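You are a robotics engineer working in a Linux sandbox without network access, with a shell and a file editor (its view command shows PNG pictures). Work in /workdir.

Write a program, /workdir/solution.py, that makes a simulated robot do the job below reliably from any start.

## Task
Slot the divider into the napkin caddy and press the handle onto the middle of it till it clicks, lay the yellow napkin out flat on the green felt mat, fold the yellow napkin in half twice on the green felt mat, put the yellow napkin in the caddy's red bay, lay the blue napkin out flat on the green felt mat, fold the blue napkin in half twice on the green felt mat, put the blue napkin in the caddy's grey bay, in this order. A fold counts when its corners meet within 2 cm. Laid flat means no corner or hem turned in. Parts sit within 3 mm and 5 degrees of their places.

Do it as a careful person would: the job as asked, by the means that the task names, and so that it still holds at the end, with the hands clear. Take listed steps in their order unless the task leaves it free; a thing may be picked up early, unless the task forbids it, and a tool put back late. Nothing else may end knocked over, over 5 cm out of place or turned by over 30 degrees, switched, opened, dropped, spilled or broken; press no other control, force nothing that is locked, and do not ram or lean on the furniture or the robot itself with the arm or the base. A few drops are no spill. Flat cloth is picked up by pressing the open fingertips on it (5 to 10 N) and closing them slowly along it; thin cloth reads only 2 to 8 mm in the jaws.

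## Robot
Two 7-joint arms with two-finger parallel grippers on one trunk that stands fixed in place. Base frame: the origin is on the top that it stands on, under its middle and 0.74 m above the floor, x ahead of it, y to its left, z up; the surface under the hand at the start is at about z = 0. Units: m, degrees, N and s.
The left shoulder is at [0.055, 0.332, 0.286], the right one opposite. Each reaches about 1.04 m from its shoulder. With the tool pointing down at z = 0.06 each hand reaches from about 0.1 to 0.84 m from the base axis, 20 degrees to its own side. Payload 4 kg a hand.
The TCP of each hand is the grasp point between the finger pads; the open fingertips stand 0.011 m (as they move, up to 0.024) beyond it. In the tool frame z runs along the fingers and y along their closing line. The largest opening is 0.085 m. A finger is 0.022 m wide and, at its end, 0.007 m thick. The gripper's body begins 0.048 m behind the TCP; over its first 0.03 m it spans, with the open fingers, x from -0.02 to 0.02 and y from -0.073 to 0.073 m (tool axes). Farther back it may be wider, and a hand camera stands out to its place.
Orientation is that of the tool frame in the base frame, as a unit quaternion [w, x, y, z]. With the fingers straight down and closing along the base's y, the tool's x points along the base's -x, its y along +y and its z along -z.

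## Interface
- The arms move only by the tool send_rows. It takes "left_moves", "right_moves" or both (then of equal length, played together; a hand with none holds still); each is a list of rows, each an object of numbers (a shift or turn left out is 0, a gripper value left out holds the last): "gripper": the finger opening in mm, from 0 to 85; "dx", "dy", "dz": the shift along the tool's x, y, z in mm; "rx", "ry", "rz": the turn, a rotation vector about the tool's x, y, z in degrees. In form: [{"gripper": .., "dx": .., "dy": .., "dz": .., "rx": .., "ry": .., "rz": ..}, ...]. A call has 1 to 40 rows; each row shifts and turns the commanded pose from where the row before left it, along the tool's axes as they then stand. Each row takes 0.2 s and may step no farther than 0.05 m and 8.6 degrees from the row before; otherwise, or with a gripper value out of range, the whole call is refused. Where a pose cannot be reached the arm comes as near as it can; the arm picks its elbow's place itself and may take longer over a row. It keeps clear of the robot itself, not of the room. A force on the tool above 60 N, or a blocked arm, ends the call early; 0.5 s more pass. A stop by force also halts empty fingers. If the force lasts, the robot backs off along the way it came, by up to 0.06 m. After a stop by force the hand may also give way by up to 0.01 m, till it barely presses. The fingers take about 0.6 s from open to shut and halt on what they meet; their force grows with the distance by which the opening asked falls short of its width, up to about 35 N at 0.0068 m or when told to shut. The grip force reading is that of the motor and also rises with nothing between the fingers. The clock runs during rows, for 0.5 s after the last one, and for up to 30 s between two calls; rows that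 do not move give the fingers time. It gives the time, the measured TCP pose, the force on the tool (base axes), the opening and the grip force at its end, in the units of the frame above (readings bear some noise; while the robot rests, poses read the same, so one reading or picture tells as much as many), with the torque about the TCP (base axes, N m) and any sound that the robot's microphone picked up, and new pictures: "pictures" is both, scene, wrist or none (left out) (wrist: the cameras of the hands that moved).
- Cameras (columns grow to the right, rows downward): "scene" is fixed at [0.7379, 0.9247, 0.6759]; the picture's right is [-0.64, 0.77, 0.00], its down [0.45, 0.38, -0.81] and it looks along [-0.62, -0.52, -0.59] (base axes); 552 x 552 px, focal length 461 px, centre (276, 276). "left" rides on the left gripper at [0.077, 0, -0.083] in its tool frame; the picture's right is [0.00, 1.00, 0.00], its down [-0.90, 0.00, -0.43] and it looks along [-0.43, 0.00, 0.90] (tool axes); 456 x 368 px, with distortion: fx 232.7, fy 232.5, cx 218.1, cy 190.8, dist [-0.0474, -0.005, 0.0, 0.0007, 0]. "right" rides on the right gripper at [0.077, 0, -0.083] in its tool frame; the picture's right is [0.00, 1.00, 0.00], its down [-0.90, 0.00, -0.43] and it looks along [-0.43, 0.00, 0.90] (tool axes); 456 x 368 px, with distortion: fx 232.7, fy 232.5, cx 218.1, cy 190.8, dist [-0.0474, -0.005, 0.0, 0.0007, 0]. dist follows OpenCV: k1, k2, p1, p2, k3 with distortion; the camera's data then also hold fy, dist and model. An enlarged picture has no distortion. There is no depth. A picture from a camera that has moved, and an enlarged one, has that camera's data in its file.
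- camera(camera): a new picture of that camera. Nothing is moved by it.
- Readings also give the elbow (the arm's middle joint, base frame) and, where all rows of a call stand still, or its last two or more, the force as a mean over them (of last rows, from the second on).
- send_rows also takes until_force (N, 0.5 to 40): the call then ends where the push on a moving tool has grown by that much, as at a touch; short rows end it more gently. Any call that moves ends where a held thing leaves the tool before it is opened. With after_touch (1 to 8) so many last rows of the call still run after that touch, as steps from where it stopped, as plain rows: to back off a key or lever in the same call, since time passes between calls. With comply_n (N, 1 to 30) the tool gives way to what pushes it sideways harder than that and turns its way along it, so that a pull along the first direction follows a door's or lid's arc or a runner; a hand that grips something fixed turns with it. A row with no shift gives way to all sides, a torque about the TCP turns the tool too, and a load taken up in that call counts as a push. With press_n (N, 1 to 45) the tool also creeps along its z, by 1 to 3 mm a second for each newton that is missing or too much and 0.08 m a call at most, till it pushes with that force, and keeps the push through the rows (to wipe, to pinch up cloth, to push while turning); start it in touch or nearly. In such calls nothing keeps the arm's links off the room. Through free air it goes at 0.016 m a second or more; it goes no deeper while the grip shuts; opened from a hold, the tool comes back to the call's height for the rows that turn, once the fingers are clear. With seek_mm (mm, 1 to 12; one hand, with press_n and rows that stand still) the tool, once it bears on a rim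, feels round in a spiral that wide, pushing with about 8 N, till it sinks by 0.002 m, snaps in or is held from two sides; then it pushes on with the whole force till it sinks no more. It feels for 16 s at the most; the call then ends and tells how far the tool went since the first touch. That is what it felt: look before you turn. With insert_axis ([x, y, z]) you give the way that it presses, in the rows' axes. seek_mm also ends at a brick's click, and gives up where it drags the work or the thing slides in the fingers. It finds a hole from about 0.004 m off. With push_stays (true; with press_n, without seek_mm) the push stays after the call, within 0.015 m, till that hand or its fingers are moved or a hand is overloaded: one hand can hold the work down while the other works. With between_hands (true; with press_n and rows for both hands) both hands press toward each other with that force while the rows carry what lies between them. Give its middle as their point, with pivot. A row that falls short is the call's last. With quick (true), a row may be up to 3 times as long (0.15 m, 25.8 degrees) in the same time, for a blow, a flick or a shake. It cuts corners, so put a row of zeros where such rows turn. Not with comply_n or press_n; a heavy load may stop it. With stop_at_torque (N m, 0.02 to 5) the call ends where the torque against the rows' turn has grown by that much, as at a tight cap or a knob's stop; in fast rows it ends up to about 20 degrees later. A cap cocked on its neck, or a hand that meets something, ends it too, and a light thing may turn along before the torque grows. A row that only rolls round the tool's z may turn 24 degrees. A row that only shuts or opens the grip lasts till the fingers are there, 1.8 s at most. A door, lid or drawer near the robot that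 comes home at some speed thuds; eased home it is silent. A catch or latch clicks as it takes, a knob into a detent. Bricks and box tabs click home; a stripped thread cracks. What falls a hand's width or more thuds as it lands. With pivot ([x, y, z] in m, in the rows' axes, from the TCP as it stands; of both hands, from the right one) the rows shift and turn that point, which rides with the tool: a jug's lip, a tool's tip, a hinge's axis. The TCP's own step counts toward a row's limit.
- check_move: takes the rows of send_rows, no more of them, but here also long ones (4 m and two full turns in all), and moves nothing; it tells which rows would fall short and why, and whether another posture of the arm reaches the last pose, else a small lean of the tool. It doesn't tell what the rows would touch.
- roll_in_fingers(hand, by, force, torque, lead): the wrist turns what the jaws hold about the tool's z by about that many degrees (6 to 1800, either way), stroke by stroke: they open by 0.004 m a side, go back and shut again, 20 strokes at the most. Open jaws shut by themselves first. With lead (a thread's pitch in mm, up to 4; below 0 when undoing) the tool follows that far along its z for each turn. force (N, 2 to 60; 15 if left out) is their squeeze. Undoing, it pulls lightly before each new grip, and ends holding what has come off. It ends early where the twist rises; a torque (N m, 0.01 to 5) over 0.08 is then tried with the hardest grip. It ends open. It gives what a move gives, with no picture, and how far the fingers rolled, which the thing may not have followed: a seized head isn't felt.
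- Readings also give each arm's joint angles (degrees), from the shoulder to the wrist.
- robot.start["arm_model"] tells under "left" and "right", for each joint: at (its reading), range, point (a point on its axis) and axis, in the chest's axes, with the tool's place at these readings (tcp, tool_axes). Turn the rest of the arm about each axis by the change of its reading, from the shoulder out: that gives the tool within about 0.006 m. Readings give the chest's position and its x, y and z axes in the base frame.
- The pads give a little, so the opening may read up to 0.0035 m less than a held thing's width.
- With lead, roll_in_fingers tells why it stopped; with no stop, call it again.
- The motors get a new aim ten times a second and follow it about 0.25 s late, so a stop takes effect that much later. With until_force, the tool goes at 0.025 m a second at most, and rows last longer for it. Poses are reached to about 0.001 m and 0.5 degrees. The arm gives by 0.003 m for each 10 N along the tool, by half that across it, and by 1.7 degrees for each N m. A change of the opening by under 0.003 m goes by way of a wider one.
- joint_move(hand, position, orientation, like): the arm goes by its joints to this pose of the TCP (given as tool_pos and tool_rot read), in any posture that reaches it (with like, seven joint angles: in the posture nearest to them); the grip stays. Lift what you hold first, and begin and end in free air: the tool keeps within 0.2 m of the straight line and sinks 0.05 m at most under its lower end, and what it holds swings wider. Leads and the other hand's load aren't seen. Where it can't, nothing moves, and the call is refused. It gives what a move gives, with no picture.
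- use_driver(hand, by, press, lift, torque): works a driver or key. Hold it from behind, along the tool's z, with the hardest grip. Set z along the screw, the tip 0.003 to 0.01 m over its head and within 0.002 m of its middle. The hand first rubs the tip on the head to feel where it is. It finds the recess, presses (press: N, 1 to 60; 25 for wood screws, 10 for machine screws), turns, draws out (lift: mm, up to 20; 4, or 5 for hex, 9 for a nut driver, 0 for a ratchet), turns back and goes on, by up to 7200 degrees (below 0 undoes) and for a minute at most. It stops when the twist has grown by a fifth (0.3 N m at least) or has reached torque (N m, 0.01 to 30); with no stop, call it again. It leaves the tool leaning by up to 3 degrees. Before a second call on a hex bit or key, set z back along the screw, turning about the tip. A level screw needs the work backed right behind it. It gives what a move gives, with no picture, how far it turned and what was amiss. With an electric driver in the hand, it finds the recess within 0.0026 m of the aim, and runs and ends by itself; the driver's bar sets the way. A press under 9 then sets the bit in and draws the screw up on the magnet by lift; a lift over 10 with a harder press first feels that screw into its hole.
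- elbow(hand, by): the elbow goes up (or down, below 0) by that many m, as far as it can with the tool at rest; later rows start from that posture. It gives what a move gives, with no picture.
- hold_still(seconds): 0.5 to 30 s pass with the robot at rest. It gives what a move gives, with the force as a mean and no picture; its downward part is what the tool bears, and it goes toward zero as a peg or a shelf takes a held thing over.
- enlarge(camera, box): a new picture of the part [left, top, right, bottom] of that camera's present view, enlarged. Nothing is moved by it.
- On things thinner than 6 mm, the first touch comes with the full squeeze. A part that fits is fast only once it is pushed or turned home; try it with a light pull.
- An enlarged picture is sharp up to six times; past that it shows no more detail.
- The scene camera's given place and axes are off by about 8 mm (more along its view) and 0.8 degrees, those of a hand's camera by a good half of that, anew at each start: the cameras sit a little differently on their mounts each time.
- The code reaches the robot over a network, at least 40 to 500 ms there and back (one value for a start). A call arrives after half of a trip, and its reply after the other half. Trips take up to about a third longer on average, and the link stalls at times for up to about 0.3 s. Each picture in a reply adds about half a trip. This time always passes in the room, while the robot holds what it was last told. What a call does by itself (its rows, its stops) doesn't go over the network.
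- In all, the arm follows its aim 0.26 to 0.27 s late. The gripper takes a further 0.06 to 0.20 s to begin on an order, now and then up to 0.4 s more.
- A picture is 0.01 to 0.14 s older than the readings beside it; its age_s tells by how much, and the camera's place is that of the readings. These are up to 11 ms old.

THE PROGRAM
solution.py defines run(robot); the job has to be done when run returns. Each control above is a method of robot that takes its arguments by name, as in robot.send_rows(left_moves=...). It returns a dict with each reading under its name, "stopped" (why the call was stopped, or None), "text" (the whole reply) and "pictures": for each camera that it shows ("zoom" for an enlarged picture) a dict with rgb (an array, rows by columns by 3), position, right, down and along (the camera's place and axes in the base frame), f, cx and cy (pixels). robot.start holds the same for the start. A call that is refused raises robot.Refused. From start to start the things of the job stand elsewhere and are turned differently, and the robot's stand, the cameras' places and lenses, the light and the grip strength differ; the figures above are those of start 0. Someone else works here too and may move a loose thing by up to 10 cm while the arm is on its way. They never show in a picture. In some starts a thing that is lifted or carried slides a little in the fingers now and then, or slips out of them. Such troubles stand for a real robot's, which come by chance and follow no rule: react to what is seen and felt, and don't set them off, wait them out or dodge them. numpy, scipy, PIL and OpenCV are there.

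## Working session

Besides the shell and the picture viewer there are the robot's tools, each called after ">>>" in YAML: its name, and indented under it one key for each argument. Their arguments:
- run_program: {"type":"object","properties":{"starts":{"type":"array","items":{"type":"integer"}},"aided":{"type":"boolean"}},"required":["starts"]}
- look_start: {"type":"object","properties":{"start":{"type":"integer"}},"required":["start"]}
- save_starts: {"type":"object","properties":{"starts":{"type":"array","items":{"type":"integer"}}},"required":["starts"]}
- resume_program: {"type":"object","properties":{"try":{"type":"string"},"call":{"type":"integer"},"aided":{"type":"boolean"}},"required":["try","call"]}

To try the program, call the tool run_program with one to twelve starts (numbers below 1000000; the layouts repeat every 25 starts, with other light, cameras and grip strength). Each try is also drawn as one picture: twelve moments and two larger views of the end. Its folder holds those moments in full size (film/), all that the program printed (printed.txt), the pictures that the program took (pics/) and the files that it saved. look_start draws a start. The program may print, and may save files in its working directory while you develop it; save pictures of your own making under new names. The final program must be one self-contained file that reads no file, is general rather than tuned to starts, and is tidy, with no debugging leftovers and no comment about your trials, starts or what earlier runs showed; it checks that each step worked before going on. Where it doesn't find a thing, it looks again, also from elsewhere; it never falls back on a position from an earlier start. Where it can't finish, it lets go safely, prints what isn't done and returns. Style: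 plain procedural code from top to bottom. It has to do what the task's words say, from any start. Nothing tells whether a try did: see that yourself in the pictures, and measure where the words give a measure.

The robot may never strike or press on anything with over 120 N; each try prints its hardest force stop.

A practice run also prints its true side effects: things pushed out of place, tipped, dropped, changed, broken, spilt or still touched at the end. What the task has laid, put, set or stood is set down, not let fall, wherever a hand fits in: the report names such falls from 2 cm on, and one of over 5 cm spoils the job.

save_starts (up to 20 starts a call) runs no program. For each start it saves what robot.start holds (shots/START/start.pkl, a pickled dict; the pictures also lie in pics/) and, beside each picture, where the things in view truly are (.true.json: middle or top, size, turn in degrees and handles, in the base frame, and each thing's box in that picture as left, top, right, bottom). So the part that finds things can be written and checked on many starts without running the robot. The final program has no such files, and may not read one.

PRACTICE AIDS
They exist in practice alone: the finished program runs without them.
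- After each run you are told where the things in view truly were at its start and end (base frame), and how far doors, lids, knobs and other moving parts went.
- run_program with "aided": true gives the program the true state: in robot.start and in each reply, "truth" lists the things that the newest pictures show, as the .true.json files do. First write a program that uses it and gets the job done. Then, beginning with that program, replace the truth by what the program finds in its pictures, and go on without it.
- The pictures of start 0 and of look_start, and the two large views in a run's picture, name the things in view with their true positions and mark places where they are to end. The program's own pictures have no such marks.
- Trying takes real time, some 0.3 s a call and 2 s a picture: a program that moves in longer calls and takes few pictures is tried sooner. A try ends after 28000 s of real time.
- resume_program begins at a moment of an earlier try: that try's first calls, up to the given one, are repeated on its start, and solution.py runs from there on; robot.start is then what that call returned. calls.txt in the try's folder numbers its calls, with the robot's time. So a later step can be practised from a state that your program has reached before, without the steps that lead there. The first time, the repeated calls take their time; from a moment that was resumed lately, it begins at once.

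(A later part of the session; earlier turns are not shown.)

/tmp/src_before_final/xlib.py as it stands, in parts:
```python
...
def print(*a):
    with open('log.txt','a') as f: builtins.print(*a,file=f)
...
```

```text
truly, at the start (base frame, m): napkin caddy middle [0.173, 0.718, 0.02], turned 89.0 degrees; caddy divider middle [0.088, 0.719, 0.044], turned 89.0 degrees; caddy handle middle [0.263, 0.717, 0.017], turned 99.0 degrees; yellow napkin middle [0.334, 0.181, 0.016], its own corners [[0.375, 0.086, 0.001], [0.403, 0.187, 0.001], [0.222, 0.253, 0.007], [0.315, 0.1, 0.001]], 32% lying open; green felt mat top [0.2, 0.425, 0.003], turned 90.0 degrees; caddy's red bay top [0.264, 0.717, 0.006], turned 89.0 degrees; blue napkin middle [0.049, 0.144, 0.017], its own corners [[0.051, 0.111, 0.003], [-0.05, 0.148, 0.029], [0.002, 0.274, 0.001], [0.162, 0.17, 0.001]], 39% lying open; caddy's grey bay top [0.082, 0.719, 0.006], turned 89.0 degrees; teal sock middle [0.22, -0.06, 0.004], its own corners (two of the hem, then the upper outer ends) [[0.363, -0.092, 0.005], [0.226, 0.006, 0.005], [0.069, -0.072, 0.006], [0.097, -0.122, 0.007]], the middle of its top edge [0.249, -0.064, 0.001], 100% lying open; teal sock middle [0.22, -0.165, 0.004], its own corners (two of the hem, then the upper outer ends) [[0.363, -0.197, 0.005], [0.226, -0.099, 0.005], [0.069, -0.177, 0.006], [0.097, -0.227, 0.007]], the middle of its top edge [0.249, -0.169, 0.001], 100% lying open
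truly, at the end (base frame, m): napkin caddy middle [0.171, 0.713, 0.02], turned 85.0 degrees; caddy divider middle [0.171, 0.714, 0.041], turned 85.0 degrees; caddy handle middle [0.171, 0.714, 0.077], turned -95.0 degrees; yellow napkin middle [0.253, 0.687, 0.01], its own corners [[0.205, 0.754, 0.007], [0.211, 0.765, 0.007], [0.204, 0.766, 0.01], [0.199, 0.76, 0.008]], 26% lying open; green felt mat top [0.2, 0.425, 0.003], turned 90.0 degrees; caddy's red bay top [0.261, 0.705, 0.006], turned 85.0 degrees; blue napkin middle [0.21, 0.399, 0.008], its own corners [[0.236, 0.206, 0.006], [0.326, 0.458, 0.004], [0.126, 0.555, 0.004], [0.309, 0.406, 0.006]], 50% lying open; caddy's grey bay top [0.081, 0.722, 0.006], turned 85.0 degrees; teal sock middle [0.22, -0.06, 0.004], its own corners (two of the hem, then the upper outer ends) [[0.363, -0.092, 0.005], [0.226, 0.006, 0.005], [0.069, -0.072, 0.006], [0.097, -0.122, 0.007]], the middle of its top edge [0.249, -0.064, 0.001], 100% lying open; teal sock middle [0.22, -0.165, 0.004], its own corners (two of the hem, then the upper outer ends) [[0.363, -0.197, 0.005], [0.226, -0.099, 0.005], [0.069, -0.177, 0.006], [0.097, -0.227, 0.007]], the middle of its top edge [0.249, -0.169, 0.001], 100% lying open
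50 s: Done: find the mat and the caddy.
149 s: Done: slot in the divider.
195 s: Done: press on the handle.
362 s: The yellow napkin lies flat.
417 s: Fold 1 of the yellow napkin lies even.
461 s: Fold 2 of the yellow napkin lies even.
525 s: Done: lay out, fold and stow the yellow napkin.
559 s: Setback: stopped in row 22 (right hand): the held thing left the tool; the commanded pose is now the measured one
834 s: The blue napkin lies flat.
884 s: Fold 1 of the blue napkin lies even.
930 s: Fold 2 of the blue napkin lies even.
969 s: Setback: the caddy is not in sight
987 s: The blue napkin does not lie tidily in its bay.
1104 s: Setback: stopped in row 14 (left hand): the held thing left the tool; the commanded pose is now the measured one
1284 s: The blue napkin lies flat.
1340 s: Fold 1 of the blue napkin lies even.
1384 s: Fold 2 of the blue napkin lies even.
1434 s: Setback: the caddy is not in sight
1452 s: The blue napkin does not lie tidily in its bay.
1728 s: The blue napkin lies flat.
1782 s: Fold 1 of the blue napkin lies even.
1826 s: Fold 2 of the blue napkin lies even.
1868 s: Setback: the caddy is not in sight
1886 s: The blue napkin does not lie tidily in its bay.
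2002 s: Setback: stopped in row 15 (right hand): the held thing left the tool; the commanded pose is now the measured one
2198 s: The blue napkin lies flat.
2252 s: Fold 1 of the blue napkin lies even.
2292 s: Fold 2 of the blue napkin is untidy and is opened again.
2587 s: The blue napkin lies flat.
2642 s: Fold 1 of the blue napkin lies even.
2686 s: Fold 2 of the blue napkin lies even.
2727 s: Setback: the caddy is not in sight
2745 s: The blue napkin does not lie tidily in its bay.
2859 s: Not done: lay out, fold and stow the blue napkin.

start 2012: the program ran to its end; ended at 553 s after 235 calls; force stops 0; side effects: none; picture: runs/098_start2012/film.png
truly, at the start (base frame, m): napkin caddy middle [0.124, 0.73, 0.02], turned -82.0 degrees; caddy divider middle [0.208, 0.742, 0.044], turned -82.0 degrees; caddy handle middle [0.034, 0.718, 0.017], turned -72.0 degrees; yellow napkin middle [0.323, 0.159, 0.018], its own corners [[0.341, 0.05, 0.006], [0.364, 0.141, 0.001], [0.237, 0.251, 0.004], [0.269, 0.116, 0.001]], 27% lying open; green felt mat top [0.2, 0.425, 0.003], turned 90.0 degrees; caddy's red bay top [0.034, 0.718, 0.006], turned -82.0 degrees; blue napkin middle [0.039, 0.126, 0.015], its own corners [[0.047, 0.109, 0.004], [-0.054, 0.132, 0.023], [-0.053, 0.214, 0.001], [0.138, 0.17, 0.001]], 37% lying open; caddy's grey bay top [0.213, 0.743, 0.006], turned -82.0 degrees; teal sock middle [0.22, -0.06, 0.004], its own corners (two of the hem, then the upper outer ends) [[0.363, -0.092, 0.005], [0.226, 0.006, 0.005], [0.069, -0.072, 0.006], [0.097, -0.122, 0.007]], the middle of its top edge [0.249, -0.064, 0.001], 100% lying open; teal sock middle [0.22, -0.165, 0.004], its own corners (two of the hem, then the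 upper outer ends) [[0.363, -0.197, 0.005], [0.226, -0.099, 0.005], [0.069, -0.177, 0.006], [0.097, -0.227, 0.007]], the middle of its top edge [0.249, -0.169, 0.001], 100% lying open
truly, at the end (base frame, m): napkin caddy middle [0.124, 0.73, 0.02], turned -82.0 degrees; caddy divider middle [0.124, 0.73, 0.041], turned 98.0 degrees; caddy handle middle [0.124, 0.73, 0.077], turned -82.0 degrees; yellow napkin middle [0.036, 0.712, 0.009], its own corners [[-0.035, 0.771, 0.008], [-0.025, 0.771, 0.009], [-0.041, 0.761, 0.008], [-0.033, 0.768, 0.007]], 27% lying open; green felt mat top [0.2, 0.425, 0.003], turned 90.0 degrees; caddy's red bay top [0.034, 0.718, 0.006], turned -82.0 degrees; blue napkin middle [0.039, 0.126, 0.015], its own corners [[0.047, 0.109, 0.004], [-0.054, 0.132, 0.023], [-0.053, 0.214, 0.001], [0.138, 0.17, 0.001]], 37% lying open; caddy's grey bay top [0.214, 0.743, 0.006], turned -82.0 degrees; teal sock middle [0.22, -0.06, 0.004], its own corners (two of the hem, then the upper outer ends) [[0.363, -0.092, 0.005], [0.226, 0.006, 0.005], [0.069, -0.072, 0.006], [0.097, -0.122, 0.007]], the middle of its top edge [0.249, -0.064, 0.001], 100% lying open; teal sock middle [0.22, -0.165, 0.004], its own corners (two of the hem, then the upper outer ends) [[0.363, -0.197, 0.005], [0.226, -0.099, 0.005], [0.069, -0.177, 0.006], [0.097, -0.227, 0.007]], the middle of its top edge [0.249, -0.169, 0.001], 100% lying open
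46 s: Done: find the mat and the caddy.
136 s: Done: slot in the divider.
176 s: Done: press on the handle.
353 s: The yellow napkin lies flat.
401 s: Fold 1 of the yellow napkin lies even.
442 s: Fold 2 of the yellow napkin lies even.
497 s: Done: lay out, fold and stow the yellow napkin.
503 s: Setback: no clear way for the arms
508 s: Setback: no clear way for the arms
513 s: Setback: no clear way for the arms
518 s: Setback: no clear way for the arms
523 s: Setback: no clear way for the arms
528 s: Setback: no clear way for the arms
533 s: Setback: no clear way for the arms
538 s: Setback: no clear way for the arms
543 s: Setback: no clear way for the arms
548 s: Setback: no clear way for the arms
551 s: Not done: lay out, fold and stow the blue napkin.

start 2013: the program ran to its end; ended at 1344 s after 510 calls; force stops 0; side effects: none; picture: runs/098_start2013/film.png
truly, at the start (base frame, m): napkin caddy middle [0.215, 0.676, 0.02], turned 89.0 degrees; caddy divider middle [0.13, 0.677, 0.044], turned 89.0 degrees; caddy handle middle [0.305, 0.675, 0.017], turned 99.0 degrees; yellow napkin middle [0.362, 0.095, 0.017], its own corners [[0.347, 0.001, 0.003], [0.403, 0.069, 0.001], [0.3, 0.187, 0.005], [0.307, 0.047, 0.001]], 28% lying open; green felt mat top [0.25, 0.375, 0.003], turned 90.0 degrees; caddy's red bay top [0.305, 0.675, 0.006], turned 89.0 degrees; blue napkin middle [0.129, 0.114, 0.015], its own corners [[0.131, 0.057, 0.001], [0.037, 0.125, 0.001], [0.091, 0.262, 0.004], [0.218, 0.125, 0.001]], 41% lying open; caddy's grey bay top [0.124, 0.677, 0.006], turned 89.0 degrees; teal sock middle [0.27, -0.11, 0.004], its own corners (two of the hem, then the upper outer ends) [[0.413, -0.142, 0.005], [0.276,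 -0.044, 0.005], [0.119, -0.122, 0.006], [0.147, -0.172, 0.007]], the middle of its top edge [0.299, -0.114, 0.001], 100% lying open; teal sock middle [0.27, -0.215, 0.004], its own corners (two of the hem, then the upper outer ends) [[0.413, -0.247, 0.005], [0.276, -0.149, 0.005], [0.119, -0.227, 0.006], [0.147, -0.277, 0.007]], the middle of its top edge [0.299, -0.219, 0.001], 100% lying open
truly, at the end (base frame, m): napkin caddy middle [0.215, 0.676, 0.02], turned 89.0 degrees; caddy divider middle [0.214, 0.676, 0.041], turned 89.0 degrees; caddy handle middle [0.214, 0.676, 0.077], turned -91.0 degrees; yellow napkin middle [0.305, 0.675, 0.009], its own corners [[0.248, 0.74, 0.015], [0.241, 0.741, 0.015], [0.245, 0.738, 0.007], [0.241, 0.733, 0.016]], 27% lying open; green felt mat top [0.25, 0.375, 0.003], turned 90.0 degrees; caddy's red bay top [0.305, 0.675, 0.006], turned 89.0 degrees; blue napkin middle [0.123, 0.671, 0.011], its own corners [[0.057, 0.736, 0.023], [0.06, 0.734, 0.008], [0.068, 0.74, 0.008], [0.096, 0.709, 0.008]], 26% lying open; caddy's grey bay top [0.124, 0.677, 0.006], turned 89.0 degrees; teal sock middle [0.27, -0.11, 0.004], its own corners (two of the hem, then the upper outer ends) [[0.413, -0.142, 0.005], [0.276, -0.044, 0.005], [0.119, -0.122, 0.006], [0.147, -0.172, 0.007]], the middle of its top edge [0.299, -0.114, 0.001], 100% lying open; teal sock middle [0.27, -0.215, 0.004], its own corners (two of the hem, then the upper outer ends) [[0.413, -0.247, 0.005], [0.276, -0.149, 0.005], [0.119, -0.227, 0.006], [0.147, -0.277, 0.007]], the middle of its top edge [0.299, -0.219, 0.001], 100% lying open
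47 s: Done: find the mat and the caddy.
140 s: Done: slot in the divider.
181 s: Done: press on the handle.
380 s: The yellow napkin lies flat.
430 s: Fold 1 of the yellow napkin lies even.
470 s: Fold 2 of the yellow napkin is untidy and is opened again.
694 s: The yellow napkin lies flat.
745 s: Fold 1 of the yellow napkin lies even.
789 s: Fold 2 of the yellow napkin lies even.
842 s: Done: lay out, fold and stow the yellow napkin.
922 s: Setback: the left hand has no cloth
995 s: Setback: stopped in row 21 (right hand): the held thing left the tool; the commanded pose is now the measured one
1188 s: The blue napkin lies flat.
1239 s: Fold 1 of the blue napkin lies even.
1282 s: Fold 2 of the blue napkin lies even.
1338 s: Done: lay out, fold and stow the blue napkin.

start 2014: the program ran to its end; ended at 1208 s after 444 calls; force stops 0; side effects: none; picture: runs/098_start2014/film.png
truly, at the start (base frame, m): napkin caddy middle [0.24, 0.678, 0.02], turned 88.0 degrees; caddy divider middle [0.155, 0.682, 0.044], turned 88.0 degrees; caddy handle middle [0.33, 0.674, 0.017], turned 98.0 degrees; yellow napkin middle [0.382, 0.142, 0.016], its own corners [[0.432, 0.046, 0.001], [0.454, 0.121, 0.001], [0.273, 0.188, 0.015], [0.352, 0.093, 0.001]], 33% lying open; green felt mat top [0.25, 0.375, 0.003], turned 90.0 degrees; caddy's red bay top [0.33, 0.674, 0.006], turned 88.0 degrees; blue napkin middle [0.139, 0.054, 0.017], its own corners [[0.152, 0.021, 0.001], [0.065, 0.094, 0.012], [0.071, 0.16, 0.001], [0.255, 0.074, 0.001]], 38% lying open; caddy's grey bay top [0.149, 0.682, 0.006], turned 88.0 degrees; teal sock middle [0.27, -0.11, 0.004], its own corners (two of the hem, then the upper outer ends) [[0.413, -0.142, 0.005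], [0.276, -0.044, 0.005], [0.119, -0.122, 0.006], [0.147, -0.172, 0.007]], the middle of its top edge [0.299, -0.114, 0.001], 100% lying open; teal sock middle [0.27, -0.215, 0.004], its own corners (two of the hem, then the upper outer ends) [[0.413, -0.247, 0.005], [0.276, -0.149, 0.005], [0.119, -0.227, 0.006], [0.147, -0.277, 0.007]], the middle of its top edge [0.299, -0.219, 0.001], 100% lying open
truly, at the end (base frame, m): napkin caddy middle [0.243, 0.669, 0.02], turned 87.0 degrees; caddy divider middle [0.244, 0.669, 0.041], turned 87.0 degrees; caddy handle middle [0.244, 0.669, 0.077], turned -94.0 degrees; yellow napkin middle [0.331, 0.657, 0.01], its own corners [[0.28, 0.736, 0.007], [0.278, 0.726, 0.017], [0.273, 0.728, 0.017], [0.273, 0.718, 0.007]], 27% lying open; green felt mat top [0.25, 0.375, 0.003], turned 90.0 degrees; caddy's red bay top [0.334, 0.664, 0.006], turned 87.0 degrees; blue napkin middle [0.152, 0.671, 0.009], its own corners [[0.094, 0.736, 0.008], [0.098, 0.742, 0.007], [0.098, 0.745, 0.008], [0.097, 0.743, 0.008]], 26% lying open; caddy's grey bay top [0.153, 0.674, 0.006], turned 87.0 degrees; teal sock middle [0.27, -0.11, 0.004], its own corners (two of the hem, then the upper outer ends) [[0.413, -0.142, 0.005], [0.276, -0.044, 0.005], [0.119, -0.122, 0.006], [0.147, -0.172, 0.007]], the middle of its top edge [0.299, -0.114, 0.001], 100% lying open; teal sock middle [0.27, -0.215, 0.004], its own corners (two of the hem, then the upper outer ends) [[0.413, -0.247, 0.005], [0.276, -0.149, 0.005], [0.119, -0.227, 0.006], [0.147, -0.277, 0.007]], the middle of its top edge [0.299, -0.219, 0.001], 100% lying open
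49 s: Done: find the mat and the caddy.
167 s: Done: slot in the divider.
216 s: Done: press on the handle.
539 s: The yellow napkin lies flat.
594 s: Fold 1 of the yellow napkin lies even.
639 s: Fold 2 of the yellow napkin lies even.
698 s: Done: lay out, fold and stow the yellow napkin.
1049 s: The blue napkin lies flat.
1100 s: Fold 1 of the blue napkin lies even.
1146 s: Fold 2 of the blue napkin lies even.
1205 s: Done: lay out, fold and stow the blue napkin.

start 2015: the program ran to its end; ended at 1377 s after 532 calls; force stops 0; side effects: none; picture: runs/098_start2015/film.png
truly, at the start (base frame, m): napkin caddy middle [0.231, 0.672, 0.02], turned 90.0 degrees; caddy divider middle [0.146, 0.672, 0.044], turned 90.0 degrees; caddy handle middle [0.321, 0.672, 0.017], turned 100.0 degrees; yellow napkin middle [0.356, 0.083, 0.016], its own corners [[0.363, -0.022, 0.001], [0.411, 0.061, 0.001], [0.266, 0.169, 0.006], [0.32, 0.014, 0.001]], 32% lying open; green felt mat top [0.25, 0.375, 0.003], turned 90.0 degrees; caddy's red bay top [0.322, 0.672, 0.006], turned 90.0 degrees; blue napkin middle [0.126, 0.089, 0.017], its own corners [[0.127, 0.08, 0.002], [0.053, 0.146, 0.001], [0.076, 0.19, 0.001], [0.228, 0.107, 0.001]], 32% lying open; caddy's grey bay top [0.14, 0.672, 0.006], turned 90.0 degrees; teal sock middle [0.27, -0.11, 0.004], its own corners (two of the hem, then the upper outer ends) [[0.413, -0.142, 0.005], [0.276, -0.044, 0.005], [0.119, -0.122, 0.006], [0.147, -0.172, 0.007]], the middle of its top edge [0.299, -0.114, 0.001], 100% lying open; teal sock middle [0.27, -0.215, 0.004], its own corners (two of the hem, then the upper outer ends) [[0.413, -0.247, 0.005], [0.276, -0.149, 0.005], [0.119, -0.227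, 0.006], [0.147, -0.277, 0.007]], the middle of its top edge [0.299, -0.219, 0.001], 100% lying open
truly, at the end (base frame, m): napkin caddy middle [0.231, 0.672, 0.02], turned 90.0 degrees; caddy divider middle [0.231, 0.672, 0.041], turned 90.0 degrees; caddy handle middle [0.231, 0.672, 0.077], turned -90.0 degrees; yellow napkin middle [0.321, 0.665, 0.009], its own corners [[0.257, 0.73, 0.015], [0.263, 0.732, 0.007], [0.26, 0.731, 0.007], [0.261, 0.735, 0.009]], 27% lying open; green felt mat top [0.25, 0.375, 0.003], turned 90.0 degrees; caddy's red bay top [0.322, 0.672, 0.006], turned 90.0 degrees; blue napkin middle [0.141, 0.67, 0.009], its own corners [[0.081, 0.736, 0.009], [0.08, 0.737, 0.007], [0.072, 0.726, 0.008], [0.092, 0.736, 0.009]], 27% lying open; caddy's grey bay top [0.14, 0.672, 0.006], turned 90.0 degrees; teal sock middle [0.27, -0.11, 0.004], its own corners (two of the hem, then the upper outer ends) [[0.413, -0.142, 0.005], [0.276, -0.044, 0.005], [0.119, -0.122, 0.006], [0.147, -0.172, 0.007]], the middle of its top edge [0.299, -0.114, 0.001], 100% lying open; teal sock middle [0.27, -0.215, 0.004], its own corners (two of the hem, then the upper outer ends) [[0.413, -0.247, 0.005], [0.276, -0.149, 0.005], [0.119, -0.227, 0.006], [0.147, -0.277, 0.007]], the middle of its top edge [0.299, -0.219, 0.001], 100% lying open
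46 s: Done: find the mat and the caddy.
144 s: Done: slot in the divider.
187 s: Done: press on the handle.
315 s: The yellow napkin lies flat.
362 s: Fold 1 of the yellow napkin lies even.
401 s: Fold 2 of the yellow napkin is untidy and is opened again.
421 s: Setback: the left hand has no cloth
560 s: The yellow napkin lies flat.
610 s: Fold 1 of the yellow napkin lies even.
652 s: Fold 2 of the yellow napkin is untidy and is opened again.
936 s: The yellow napkin lies flat.
971 s: Fold 1 of the yellow napkin lies even.
1016 s: Fold 2 of the yellow napkin lies even.
1072 s: Done: lay out, fold and stow the yellow napkin.
1221 s: The blue napkin lies flat.
1271 s: Fold 1 of the blue napkin lies even.
1315 s: Fold 2 of the blue napkin lies even.
1370 s: Done: lay out, fold and stow the blue napkin.

start 2016: the program ran to its end; ended at 1643 s after 593 calls; force stops 0; side effects: none; picture: runs/098_start2016/film.png
truly, at the start (base frame, m): napkin caddy middle [0.214, 0.732, 0.02], turned 92.0 degrees; caddy divider middle [0.129, 0.728, 0.044], turned 92.0 degrees; caddy handle middle [0.304, 0.735, 0.017], turned 102.0 degrees; yellow napkin middle [0.355, 0.188, 0.02], its own corners [[0.348, 0.092, 0.001], [0.389, 0.167, 0.001], [0.298, 0.295, 0.006], [0.302, 0.163, 0.001]], 28% lying open; green felt mat top [0.2, 0.425, 0.003], turned 90.0 degrees; caddy's red bay top [0.304, 0.735, 0.006], turned 92.0 degrees; blue napkin middle [0.05, 0.134, 0.016], its own corners [[0.041, 0.103, 0.006], [-0.016, 0.195, 0.001], [0.003, 0.248, 0.001], [0.139, 0.153, 0.001]], 36% lying open; caddy's grey bay top [0.123, 0.728, 0.006], turned 92.0 degrees; teal sock middle [0.22, -0.06, 0.004], its own corners (two of the hem, then the upper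 outer ends) [[0.363, -0.092, 0.005], [0.226, 0.006, 0.005], [0.069, -0.072, 0.006], [0.097, -0.122, 0.007]], the middle of its top edge [0.249, -0.064, 0.001], 100% lying open; teal sock middle [0.22, -0.165, 0.004], its own corners (two of the hem, then the upper outer ends) [[0.363, -0.197, 0.005], [0.226, -0.099, 0.005], [0.069, -0.177, 0.006], [0.097, -0.227, 0.007]], the middle of its top edge [0.249, -0.169, 0.001], 100% lying open
truly, at the end (base frame, m): napkin caddy middle [0.214, 0.732, 0.02], turned 92.0 degrees; caddy divider middle [0.214, 0.731, 0.041], turned 92.0 degrees; caddy handle middle [0.214, 0.731, 0.077], turned -88.0 degrees; yellow napkin middle [0.302, 0.729, 0.01], its own corners [[0.239, 0.795, 0.007], [0.239, 0.791, 0.011], [0.233, 0.787, 0.022], [0.237, 0.784, 0.007]], 27% lying open; green felt mat top [0.2, 0.425, 0.003], turned 90.0 degrees; caddy's red bay top [0.304, 0.735, 0.006], turned 92.0 degrees; blue napkin middle [0.12, 0.727, 0.009], its own corners [[0.054, 0.789, 0.007], [0.052, 0.785, 0.012], [0.061, 0.795, 0.012], [0.055, 0.792, 0.007]], 27% lying open; caddy's grey bay top [0.123, 0.728, 0.006], turned 92.0 degrees; teal sock middle [0.22, -0.06, 0.004], its own corners (two of the hem, then the upper outer ends) [[0.363, -0.092, 0.005], [0.226, 0.006, 0.005], [0.069, -0.072, 0.006], [0.097, -0.122, 0.007]], the middle of its top edge [0.249, -0.064, 0.001], 100% lying open; teal sock middle [0.22, -0.165, 0.004], its own corners (two of the hem, then the upper outer ends) [[0.363, -0.197, 0.005], [0.226, -0.099, 0.005], [0.069, -0.177, 0.006], [0.097, -0.227, 0.007]], the middle of its top edge [0.249, -0.169, 0.001], 100% lying open
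50 s: Done: find the mat and the caddy.
161 s: Done: slot in the divider.
220 s: Done: press on the handle.
498 s: The yellow napkin lies flat.
540 s: Fold 1 of the yellow napkin lies even.
586 s: Fold 2 of the yellow napkin lies even.
651 s: Done: lay out, fold and stow the yellow napkin.
968 s: The blue napkin lies flat.
1025 s: Fold 1 of the blue napkin lies even.
1072 s: Fold 2 of the blue napkin lies even.
1130 s: The blue napkin does not lie tidily in its bay.
1482 s: The blue napkin lies flat.
1534 s: Fold 1 of the blue napkin lies even.
1578 s: Fold 2 of the blue napkin lies even.
1636 s: Done: lay out, fold and stow the blue napkin.

start 2017: the program ran to its end; ended at 1493 s after 538 calls; force stops 0; side effects: none; picture: runs/098_start2017/film.png
truly, at the start (base frame, m): napkin caddy middle [0.259, 0.669, 0.02], turned 92.0 degrees; caddy divider middle [0.174, 0.666, 0.044], turned 92.0 degrees; caddy handle middle [0.349, 0.672, 0.017], turned 102.0 degrees; yellow napkin middle [0.403, 0.111, 0.018], its own corners [[0.413, 0.015, 0.001], [0.472, 0.099, 0.001], [0.304, 0.193, 0.005], [0.344, 0.067, 0.004]], 27% lying open; green felt mat top [0.25, 0.375, 0.003], turned 90.0 degrees; caddy's red bay top [0.35, 0.672, 0.006], turned 92.0 degrees; blue napkin middle [0.121, 0.068, 0.016], its own corners [[0.118, 0.039, 0.001], [0.037, 0.103, 0.014], [0.082, 0.188, 0.001], [0.235, 0.071, 0.001]], 37% lying open; caddy's grey bay top [0.169, 0.666, 0.006], turned 92.0 degrees; teal sock middle [0.27, -0.11, 0.004], its own corners (two of the hem, then the upper outer ends) [[0.413, -0.142, 0.005], [0.276, -0.044, 0.005], [0.119, -0.122, 0.006], [0.147, -0.172, 0.007]], the middle of its top edge [0.299, -0.114, 0.001],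 100% lying open; teal sock middle [0.27, -0.215, 0.004], its own corners (two of the hem, then the upper outer ends) [[0.413, -0.247, 0.005], [0.276, -0.149, 0.005], [0.119, -0.227, 0.006], [0.147, -0.277, 0.007]], the middle of its top edge [0.299, -0.219, 0.001], 100% lying open
truly, at the end (base frame, m): napkin caddy middle [0.259, 0.668, 0.02], turned 92.0 degrees; caddy divider middle [0.259, 0.668, 0.041], turned 92.0 degrees; caddy handle middle [0.259, 0.668, 0.077], turned 92.0 degrees; yellow napkin middle [0.348, 0.666, 0.009], its own corners [[0.288, 0.731, 0.007], [0.283, 0.725, 0.007], [0.281, 0.726, 0.022], [0.285, 0.728, 0.007]], 26% lying open; green felt mat top [0.25, 0.375, 0.003], turned 90.0 degrees; caddy's red bay top [0.35, 0.671, 0.006], turned 92.0 degrees; blue napkin middle [0.172, 0.671, 0.011], its own corners [[0.12, 0.733, 0.007], [0.103, 0.73, 0.01], [0.108, 0.737, 0.011], [0.113, 0.739, 0.011]], 27% lying open; caddy's grey bay top [0.169, 0.665, 0.006], turned 92.0 degrees; teal sock middle [0.27, -0.11, 0.004], its own corners (two of the hem, then the upper outer ends) [[0.413, -0.142, 0.005], [0.276, -0.044, 0.005], [0.119, -0.122, 0.006], [0.147, -0.172, 0.007]], the middle of its top edge [0.299, -0.114, 0.001], 100% lying open; teal sock middle [0.27, -0.215, 0.004], its own corners (two of the hem, then the upper outer ends) [[0.413, -0.247, 0.005], [0.276, -0.149, 0.005], [0.119, -0.227, 0.006], [0.147, -0.277, 0.007]], the middle of its top edge [0.299, -0.219, 0.001], 100% lying open
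52 s: Done: find the mat and the caddy.
150 s: Done: slot in the divider.
190 s: Done: press on the handle.
647 s: The yellow napkin lies flat.
680 s: Fold 1 of the yellow napkin lies even.
725 s: Fold 2 of the yellow napkin lies even.
783 s: Done: lay out, fold and stow the yellow napkin.
949 s: The blue napkin lies flat.
1004 s: Fold 1 of the blue napkin lies even.
1048 s: Fold 2 of the blue napkin lies even.
1107 s: The blue napkin does not lie tidily in its bay.
1337 s: The blue napkin lies flat.
1388 s: Fold 1 of the blue napkin lies even.
1432 s: Fold 2 of the blue napkin lies even.
1490 s: Done: lay out, fold and stow the blue napkin.

start 2018: the program ran to its end; ended at 2626 s after 997 calls; force stops 0; side effects: none; picture: runs/098_start2018/film.png
truly, at the start (base frame, m): napkin caddy middle [0.218, 0.711, 0.02], turned 90.0 degrees; caddy divider middle [0.133, 0.711, 0.044], turned 90.0 degrees; caddy handle middle [0.308, 0.711, 0.017], turned 100.0 degrees; yellow napkin middle [0.39, 0.143, 0.016], its own corners [[0.397, 0.05, 0.001], [0.466, 0.134, 0.001], [0.295, 0.218, 0.003], [0.326, 0.094, 0.001]], 32% lying open; green felt mat top [0.25, 0.425, 0.003], turned 90.0 degrees; caddy's red bay top [0.309, 0.711, 0.006], turned 90.0 degrees; blue napkin middle [0.151, 0.125, 0.019], its own corners [[0.159, 0.061, 0.001], [0.057, 0.135, 0.002], [0.085, 0.235, 0.006], [0.233, 0.148, 0.001]], 33% lying open; caddy's grey bay top [0.128, 0.711, 0.006], turned 90.0 degrees; teal sock middle [0.27, -0.06, 0.004], its own corners (two of the hem, then the upper outer ends) [[0.413, -0.092, 0.005], [0.276, 0.006, 0.005], [0.119, -0.072, 0.006], [0.147, -0.122, 0.007]], the middle of its top edge [0.299, -0.064, 0.001], 100%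 lying open; teal sock middle [0.27, -0.165, 0.004], its own corners (two of the hem, then the upper outer ends) [[0.413, -0.197, 0.005], [0.276, -0.099, 0.005], [0.119, -0.177, 0.006], [0.147, -0.227, 0.007]], the middle of its top edge [0.299, -0.169, 0.001], 100% lying open
truly, at the end (base frame, m): napkin caddy middle [0.218, 0.711, 0.02], turned 90.0 degrees; caddy divider middle [0.218, 0.711, 0.041], turned 90.0 degrees; caddy handle middle [0.218, 0.711, 0.077], turned -90.0 degrees; yellow napkin middle [0.302, 0.708, 0.009], its own corners [[0.243, 0.772, 0.008], [0.239, 0.775, 0.007], [0.238, 0.765, 0.017], [0.251, 0.777, 0.009]], 27% lying open; green felt mat top [0.25, 0.425, 0.003], turned 90.0 degrees; caddy's red bay top [0.309, 0.711, 0.006], turned 90.0 degrees; blue napkin middle [0.124, 0.71, 0.009], its own corners [[0.057, 0.769, 0.018], [0.063, 0.774, 0.014], [0.064, 0.778, 0.017], [0.074, 0.778, 0.019]], 28% lying open; caddy's grey bay top [0.128, 0.711, 0.006], turned 90.0 degrees; teal sock middle [0.27, -0.06, 0.004], its own corners (two of the hem, then the upper outer ends) [[0.413, -0.092, 0.005], [0.276, 0.006, 0.005], [0.119, -0.072, 0.006], [0.147, -0.122, 0.007]], the middle of its top edge [0.299, -0.064, 0.001], 100% lying open; teal sock middle [0.27, -0.165, 0.004], its own corners (two of the hem, then the upper outer ends) [[0.413, -0.197, 0.005], [0.276, -0.099, 0.005], [0.119, -0.177, 0.006], [0.147, -0.227, 0.007]], the middle of its top edge [0.299, -0.169, 0.001], 100% lying open
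47 s: Done: find the mat and the caddy.
141 s: Done: slot in the divider.
183 s: Done: press on the handle.
383 s: The yellow napkin lies flat.
434 s: Fold 1 of the yellow napkin lies even.
476 s: Fold 2 of the yellow napkin lies even.
529 s: Done: lay out, fold and stow the yellow napkin.
666 s: Setback: stopped in row 12 (left hand): the held thing left the tool; the commanded pose is now the measured one
884 s: Setback: the right hand has no cloth
1294 s: The blue napkin lies flat.
1342 s: Fold 1 of the blue napkin lies even.
1380 s: Fold 2 of the blue napkin is untidy and is opened again.
1601 s: Setback: the left hand has no cloth
2119 s: The blue napkin lies flat.
2164 s: Fold 1 of the blue napkin lies even.
2203 s: Fold 2 of the blue napkin is untidy and is opened again.
2470 s: The blue napkin lies flat.
2524 s: Fold 1 of the blue napkin lies even.
2566 s: Fold 2 of the blue napkin lies even.
2620 s: Done: lay out, fold and stow the blue napkin.

start 2019: the program ran to its end; ended at 475 s after 207 calls; force stops 1, the hardest at 60 N; side effects: yellow napkin is still touched; picture: runs/098_start2019/film.png
truly, at the start (base frame, m): napkin caddy middle [0.18, 0.725, 0.02], turned 94.0 degrees; caddy divider middle [0.095, 0.72, 0.044], turned 94.0 degrees; caddy handle middle [0.27, 0.731, 0.017], turned 104.0 degrees; yellow napkin middle [0.334, 0.145, 0.018], its own corners [[0.347, 0.042, 0.001], [0.384, 0.124, 0.001], [0.259, 0.236, 0.004], [0.288, 0.112, 0.001]], 32% lying open; green felt mat top [0.2, 0.425, 0.003], turned 90.0 degrees; caddy's red bay top [0.27, 0.731, 0.006], turned 94.0 degrees; blue napkin middle [0.054, 0.13, 0.017], its own corners [[0.047, 0.086, 0.004], [-0.024, 0.167, 0.014], [-0.01, 0.245,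 0.001], [0.138, 0.134, 0.002]], 36% lying open; caddy's grey bay top [0.089, 0.719, 0.006], turned 94.0 degrees; teal sock middle [0.22, -0.06, 0.004], its own corners (two of the hem, then the upper outer ends) [[0.363, -0.092, 0.005], [0.226, 0.006, 0.005], [0.069, -0.072, 0.006], [0.097, -0.122, 0.007]], the middle of its top edge [0.249, -0.064, 0.001], 100% lying open; teal sock middle [0.22, -0.165, 0.004], its own corners (two of the hem, then the upper outer ends) [[0.363, -0.197, 0.005], [0.226, -0.099, 0.005], [0.069, -0.177, 0.006], [0.097, -0.227, 0.007]], the middle of its top edge [0.249, -0.169, 0.001], 100% lying open
truly, at the end (base frame, m): napkin caddy middle [0.18, 0.725, 0.02], turned 94.0 degrees; caddy divider middle [0.18, 0.725, 0.041], turned 94.0 degrees; caddy handle middle [0.18, 0.725, 0.077], turned -87.0 degrees; yellow napkin middle [0.133, 0.657, 0.125], its own corners [[-0.007, 0.606, 0.023], [0.111, 0.665, 0.04], [0.236, 0.659, 0.208], [0.166, 0.675, 0.079]], 23% lying open; green felt mat top [0.2, 0.425, 0.003], turned 90.0 degrees; caddy's red bay top [0.27, 0.731, 0.006], turned 94.0 degrees; blue napkin middle [0.054, 0.13, 0.017], its own corners [[0.047, 0.086, 0.004], [-0.024, 0.167, 0.014], [-0.01, 0.245, 0.001], [0.138, 0.134, 0.002]], 36% lying open; caddy's grey bay top [0.089, 0.719, 0.006], turned 94.0 degrees; teal sock middle [0.22, -0.06, 0.004], its own corners (two of the hem, then the upper outer ends) [[0.363, -0.092, 0.005], [0.226, 0.006, 0.005], [0.069, -0.072, 0.006], [0.097, -0.122, 0.007]], the middle of its top edge [0.249, -0.064, 0.001], 100% lying open; teal sock middle [0.22, -0.165, 0.004], its own corners (two of the hem, then the upper outer ends) [[0.363, -0.197, 0.005], [0.226, -0.099, 0.005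], [0.069, -0.177, 0.006], [0.097, -0.227, 0.007]], the middle of its top edge [0.249, -0.169, 0.001], 100% lying open
45 s: Done: find the mat and the caddy.
134 s: Done: slot in the divider.
174 s: Done: press on the handle.
234 s: Setback: stopped in row 3 (left hand): the force on the tool passed its limit at 60 N (the readings are from after the stop); the commanded pose is now the measured one
234 s: Setback while letting go: stopped in row 2 (left hand): the held thing left the tool; the commanded pose is now the measured one
297 s: Setback: that part of the napkin is out of reach
308 s: Setback: no tip of the napkin is within reach
315 s: Setback: no clear way for the arms
344 s: Setback: no tip of the napkin is within reach
353 s: Setback: no clear way for the arms
382 s: Setback: no tip of the napkin is within reach
395 s: Setback: stopped in row 3 (left hand): the arm was blocked; the commanded pose is now the measured one
423 s: Setback: no tip of the napkin is within reach
433 s: Setback: stopped in row 3 (left hand): the arm was blocked; the commanded pose is now the measured one
461 s: Setback: no tip of the napkin is within reach
471 s: Not done: lay out, fold and stow the yellow napkin; lay out, fold and stow the blue napkin.
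```

```bash
cd /workdir; ls runs/098_start2012 runs/098_start2012/film | head -30 | tr '\n' ' '; ls runs/098_start2012/pics | tail -12 | tr '\n' ' '; echo; f=$(ls runs/098_start2012/pics/*.json | tail -1); cut -c1-500 $f | tr -d ' \n' | cut -c1-600; echo; echo ---2012; sed -n '205,222p' runs/098_start2012/calls.txt | cut -c1-170; echo ---2019; awk '$0 ~ /./' runs/098_start2019/calls.txt | sed -n '108,150p' | cut -c1-200; echo ---2011; grep -n "" runs/098_start2011/calls.txt | awk -F'[ \t]+' '{print}' | grep -E " 9[5-7][0-9]\.| 50[0-9]\." | cut -c1-140
python3 - <<'E'
import numpy as np
from scipy.spatial.distance import pdist
D={2008:([[285,736,7],[280,733,9],[280,729,10],[279,727,7]],[[98,737,7],[97,732,7],[88,726,15],[108,739,14]]),
2009:([[177,781,10],[172,777,10],[169,782,18],[192,774,9]],[[-7,782,13],[-8,768,22],[-11,774,7],[-14,780,8]]),
2010:([[124,768,7],[119,761,16],[122,762,9],[127,774,7]],[[-57,782,13],[-54,778,11],[-62,773,9],[-47,783,14]]),
2011:([[205,754,7],[211,765,7],[204,766,10],[199,760,8]],),2012:([[-35,771,8],[-25,771,9],[-41,761,8],[-33,768,7]],),
2013:([[248,740,15],[241,741,15],[245,738,7],[241,733,16]],[[57,736,23],[60,734,8],[68,740,8],[96,709,8]]),
2014:([[280,736,7],[278,726,17],[273,728,17],[273,718,7]],[[94,736,8],[98,742,7],[98,745,8],[97,743,8]]),
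2015:([[257,730,15],[263,732,7],[260,731,7],[261,735,9]],[[81,736,9],[80,737,7],[72,726,8],[92,736,9]]),
2016:([[239,795,7],[239,791,11],[233,787,22],[237,784,7]],[[54,789,7],[52,785,12],[61,795,12],[55,792,7]]),
2017:([[288,731,7],[283,725,7],[281,726,22],[285,728,7]],[[120,733,7],[103,730,10],[108,737,11],[113,739,11]]),
2018:([[243,772,8],[239,775,7],[238,765,17],[251,777,9]],[[57,769,18],[63,774,14],[64,778,17],[74,778,19]])}
for k,v in D.items(): print(k,[(round(pdist(c).max(),1),pdist(c).round().astype(int).tolist()) for c in v])
import pickle;pickle.dump(D,open('/tmp/D.pkl','wb'))
E
```

```text
runs/098_start2012: calls.txt film film.png pics printed.txt solution.py  runs/098_start2012/film: 00_0s.png 01_38s.png 02_77s.png 03_101s.png 04_152s.png 05_204s.png 06_288s.png 07_401s.png 08_508s.png 09_523s.png 10_538s.png 11_553s.png 259_scene.json 259_scene.png 262_scene.json 262_scene.png 265_scene.json 265_scene.png 268_scene.json 268_scene.png 271_scene.json 271_scene.png 274_scene.json 274_scene.png 
{"position":[1.0382,0.5819,0.7061],"right":[-0.2233,0.9748,0.0],"down":[0.5207,0.1193,-0.8454],"along":[-0.824,-0.1888,-0.5342],"f":496.6,"cx":276.0,"cy":276.0,"age_s":0.104}

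---2012
205 502.6 s send_rows
206 502.7 s camera
207 505.5 s send_rows
208 507.6 s send_rows
209 507.7 s camera
210 510.5 s send_rows
211 512.6 s send_rows
212 512.7 s camera
213 515.5 s send_rows
214 517.6 s send_rows
215 517.7 s camera
216 520.5 s send_rows
217 522.6 s send_rows
218 522.7 s camera
219 525.6 s send_rows
220 527.6 s send_rows
221 527.8 s camera
222 530.6 s send_rows
---2019
108 246.3 s send_rows
109 246.4 s camera
110 252.2 s send_rows
111 252.3 s camera
112 257.5 s send_rows
113 257.6 s camera
114 262.2 s send_rows
115 262.2 s camera
116 262.5 s enlarge
117 266.2 s send_rows
118 268.5 s send_rows
119 269.7 s send_rows
120 276.7 s send_rows
121 282.1 s send_rows
122 287.2 s send_rows
123 288.4 s send_rows
124 290.4 s send_rows
125 293.6 s send_rows
126 293.6 s camera
127 297.4 s send_rows
128 297.5 s camera
129 297.8 s enlarge
130 300.5 s send_rows
131 304.2 s send_rows
132 304.2 s camera
133 308.2 s send_rows
134 308.3 s camera
135 308.5 s enlarge
136 314.7 s send_rows
137 317.0 s send_rows
138 320.8 s send_rows
139 320.8 s camera
140 325.0 s send_rows
141 325.1 s camera
142 328.8 s send_rows
143 328.8 s camera
144 332.8 s send_rows
145 332.9 s camera
146 336.4 s send_rows
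147 336.5 s camera
148 339.4 s send_rows
149 339.5 s camera
150 343.5 s send_rows
---2011
194:194 502.3 s send_rows
195:195 506.9 s send_rows
196:196 507.2 s enlarge
197:197 507.5 s camera
370:370 951.6 s send_rows
371:371 956.2 s send_rows
372:372 959.1 s send_rows
373:373 963.9 s send_rows
374:374 969.1 s send_rows
375:375 969.4 s enlarge
376:376 969.8 s camera
377:377 970.3 s camera
378:378 979.2 s send_rows
2008 [(np.float64(10.8), [6, 9, 11, 4, 6, 4]), (np.float64(23.9), [5, 17, 12, 13, 15, 24])]
2009 [(np.float64(26.0), [6, 11, 17, 10, 20, 26]), (np.float64(19.4), [17, 11, 9, 16, 19, 7])]
2010 [(np.float64(17.7), [12, 7, 7, 8, 18, 13]), (np.float64(18.7), [5, 11, 10, 10, 9, 19])]
2011 [(np.float64(13.0), [13, 12, 9, 8, 13, 8])]
2012 [(np.float64(18.9), [10, 12, 4, 19, 9, 11])]
2013 [(np.float64(11.0), [7, 9, 10, 9, 8, 11]), (np.float64(49.7), [15, 19, 50, 10, 44, 42])]
2014 [(np.float64(19.3), [14, 15, 19, 5, 14, 14]), (np.float64(9.8), [7, 10, 8, 3, 2, 2])]
2015 [(np.float64(10.2), [10, 9, 9, 3, 4, 5]), (np.float64(22.4), [2, 13, 11, 14, 12, 22])]
2016 [(np.float64(18.0), [6, 18, 11, 13, 8, 16]), (np.float64(13.5), [7, 10, 3, 13, 9, 8])]
2017 [(np.float64(17.3), [8, 17, 4, 15, 4, 16]), (np.float64(17.5), [18, 13, 10, 9, 13, 5])]
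2018 [(np.float64(19.4), [5, 12, 9, 14, 12, 19]), (np.float64(19.3), [9, 11, 19, 5, 13, 10])]
```

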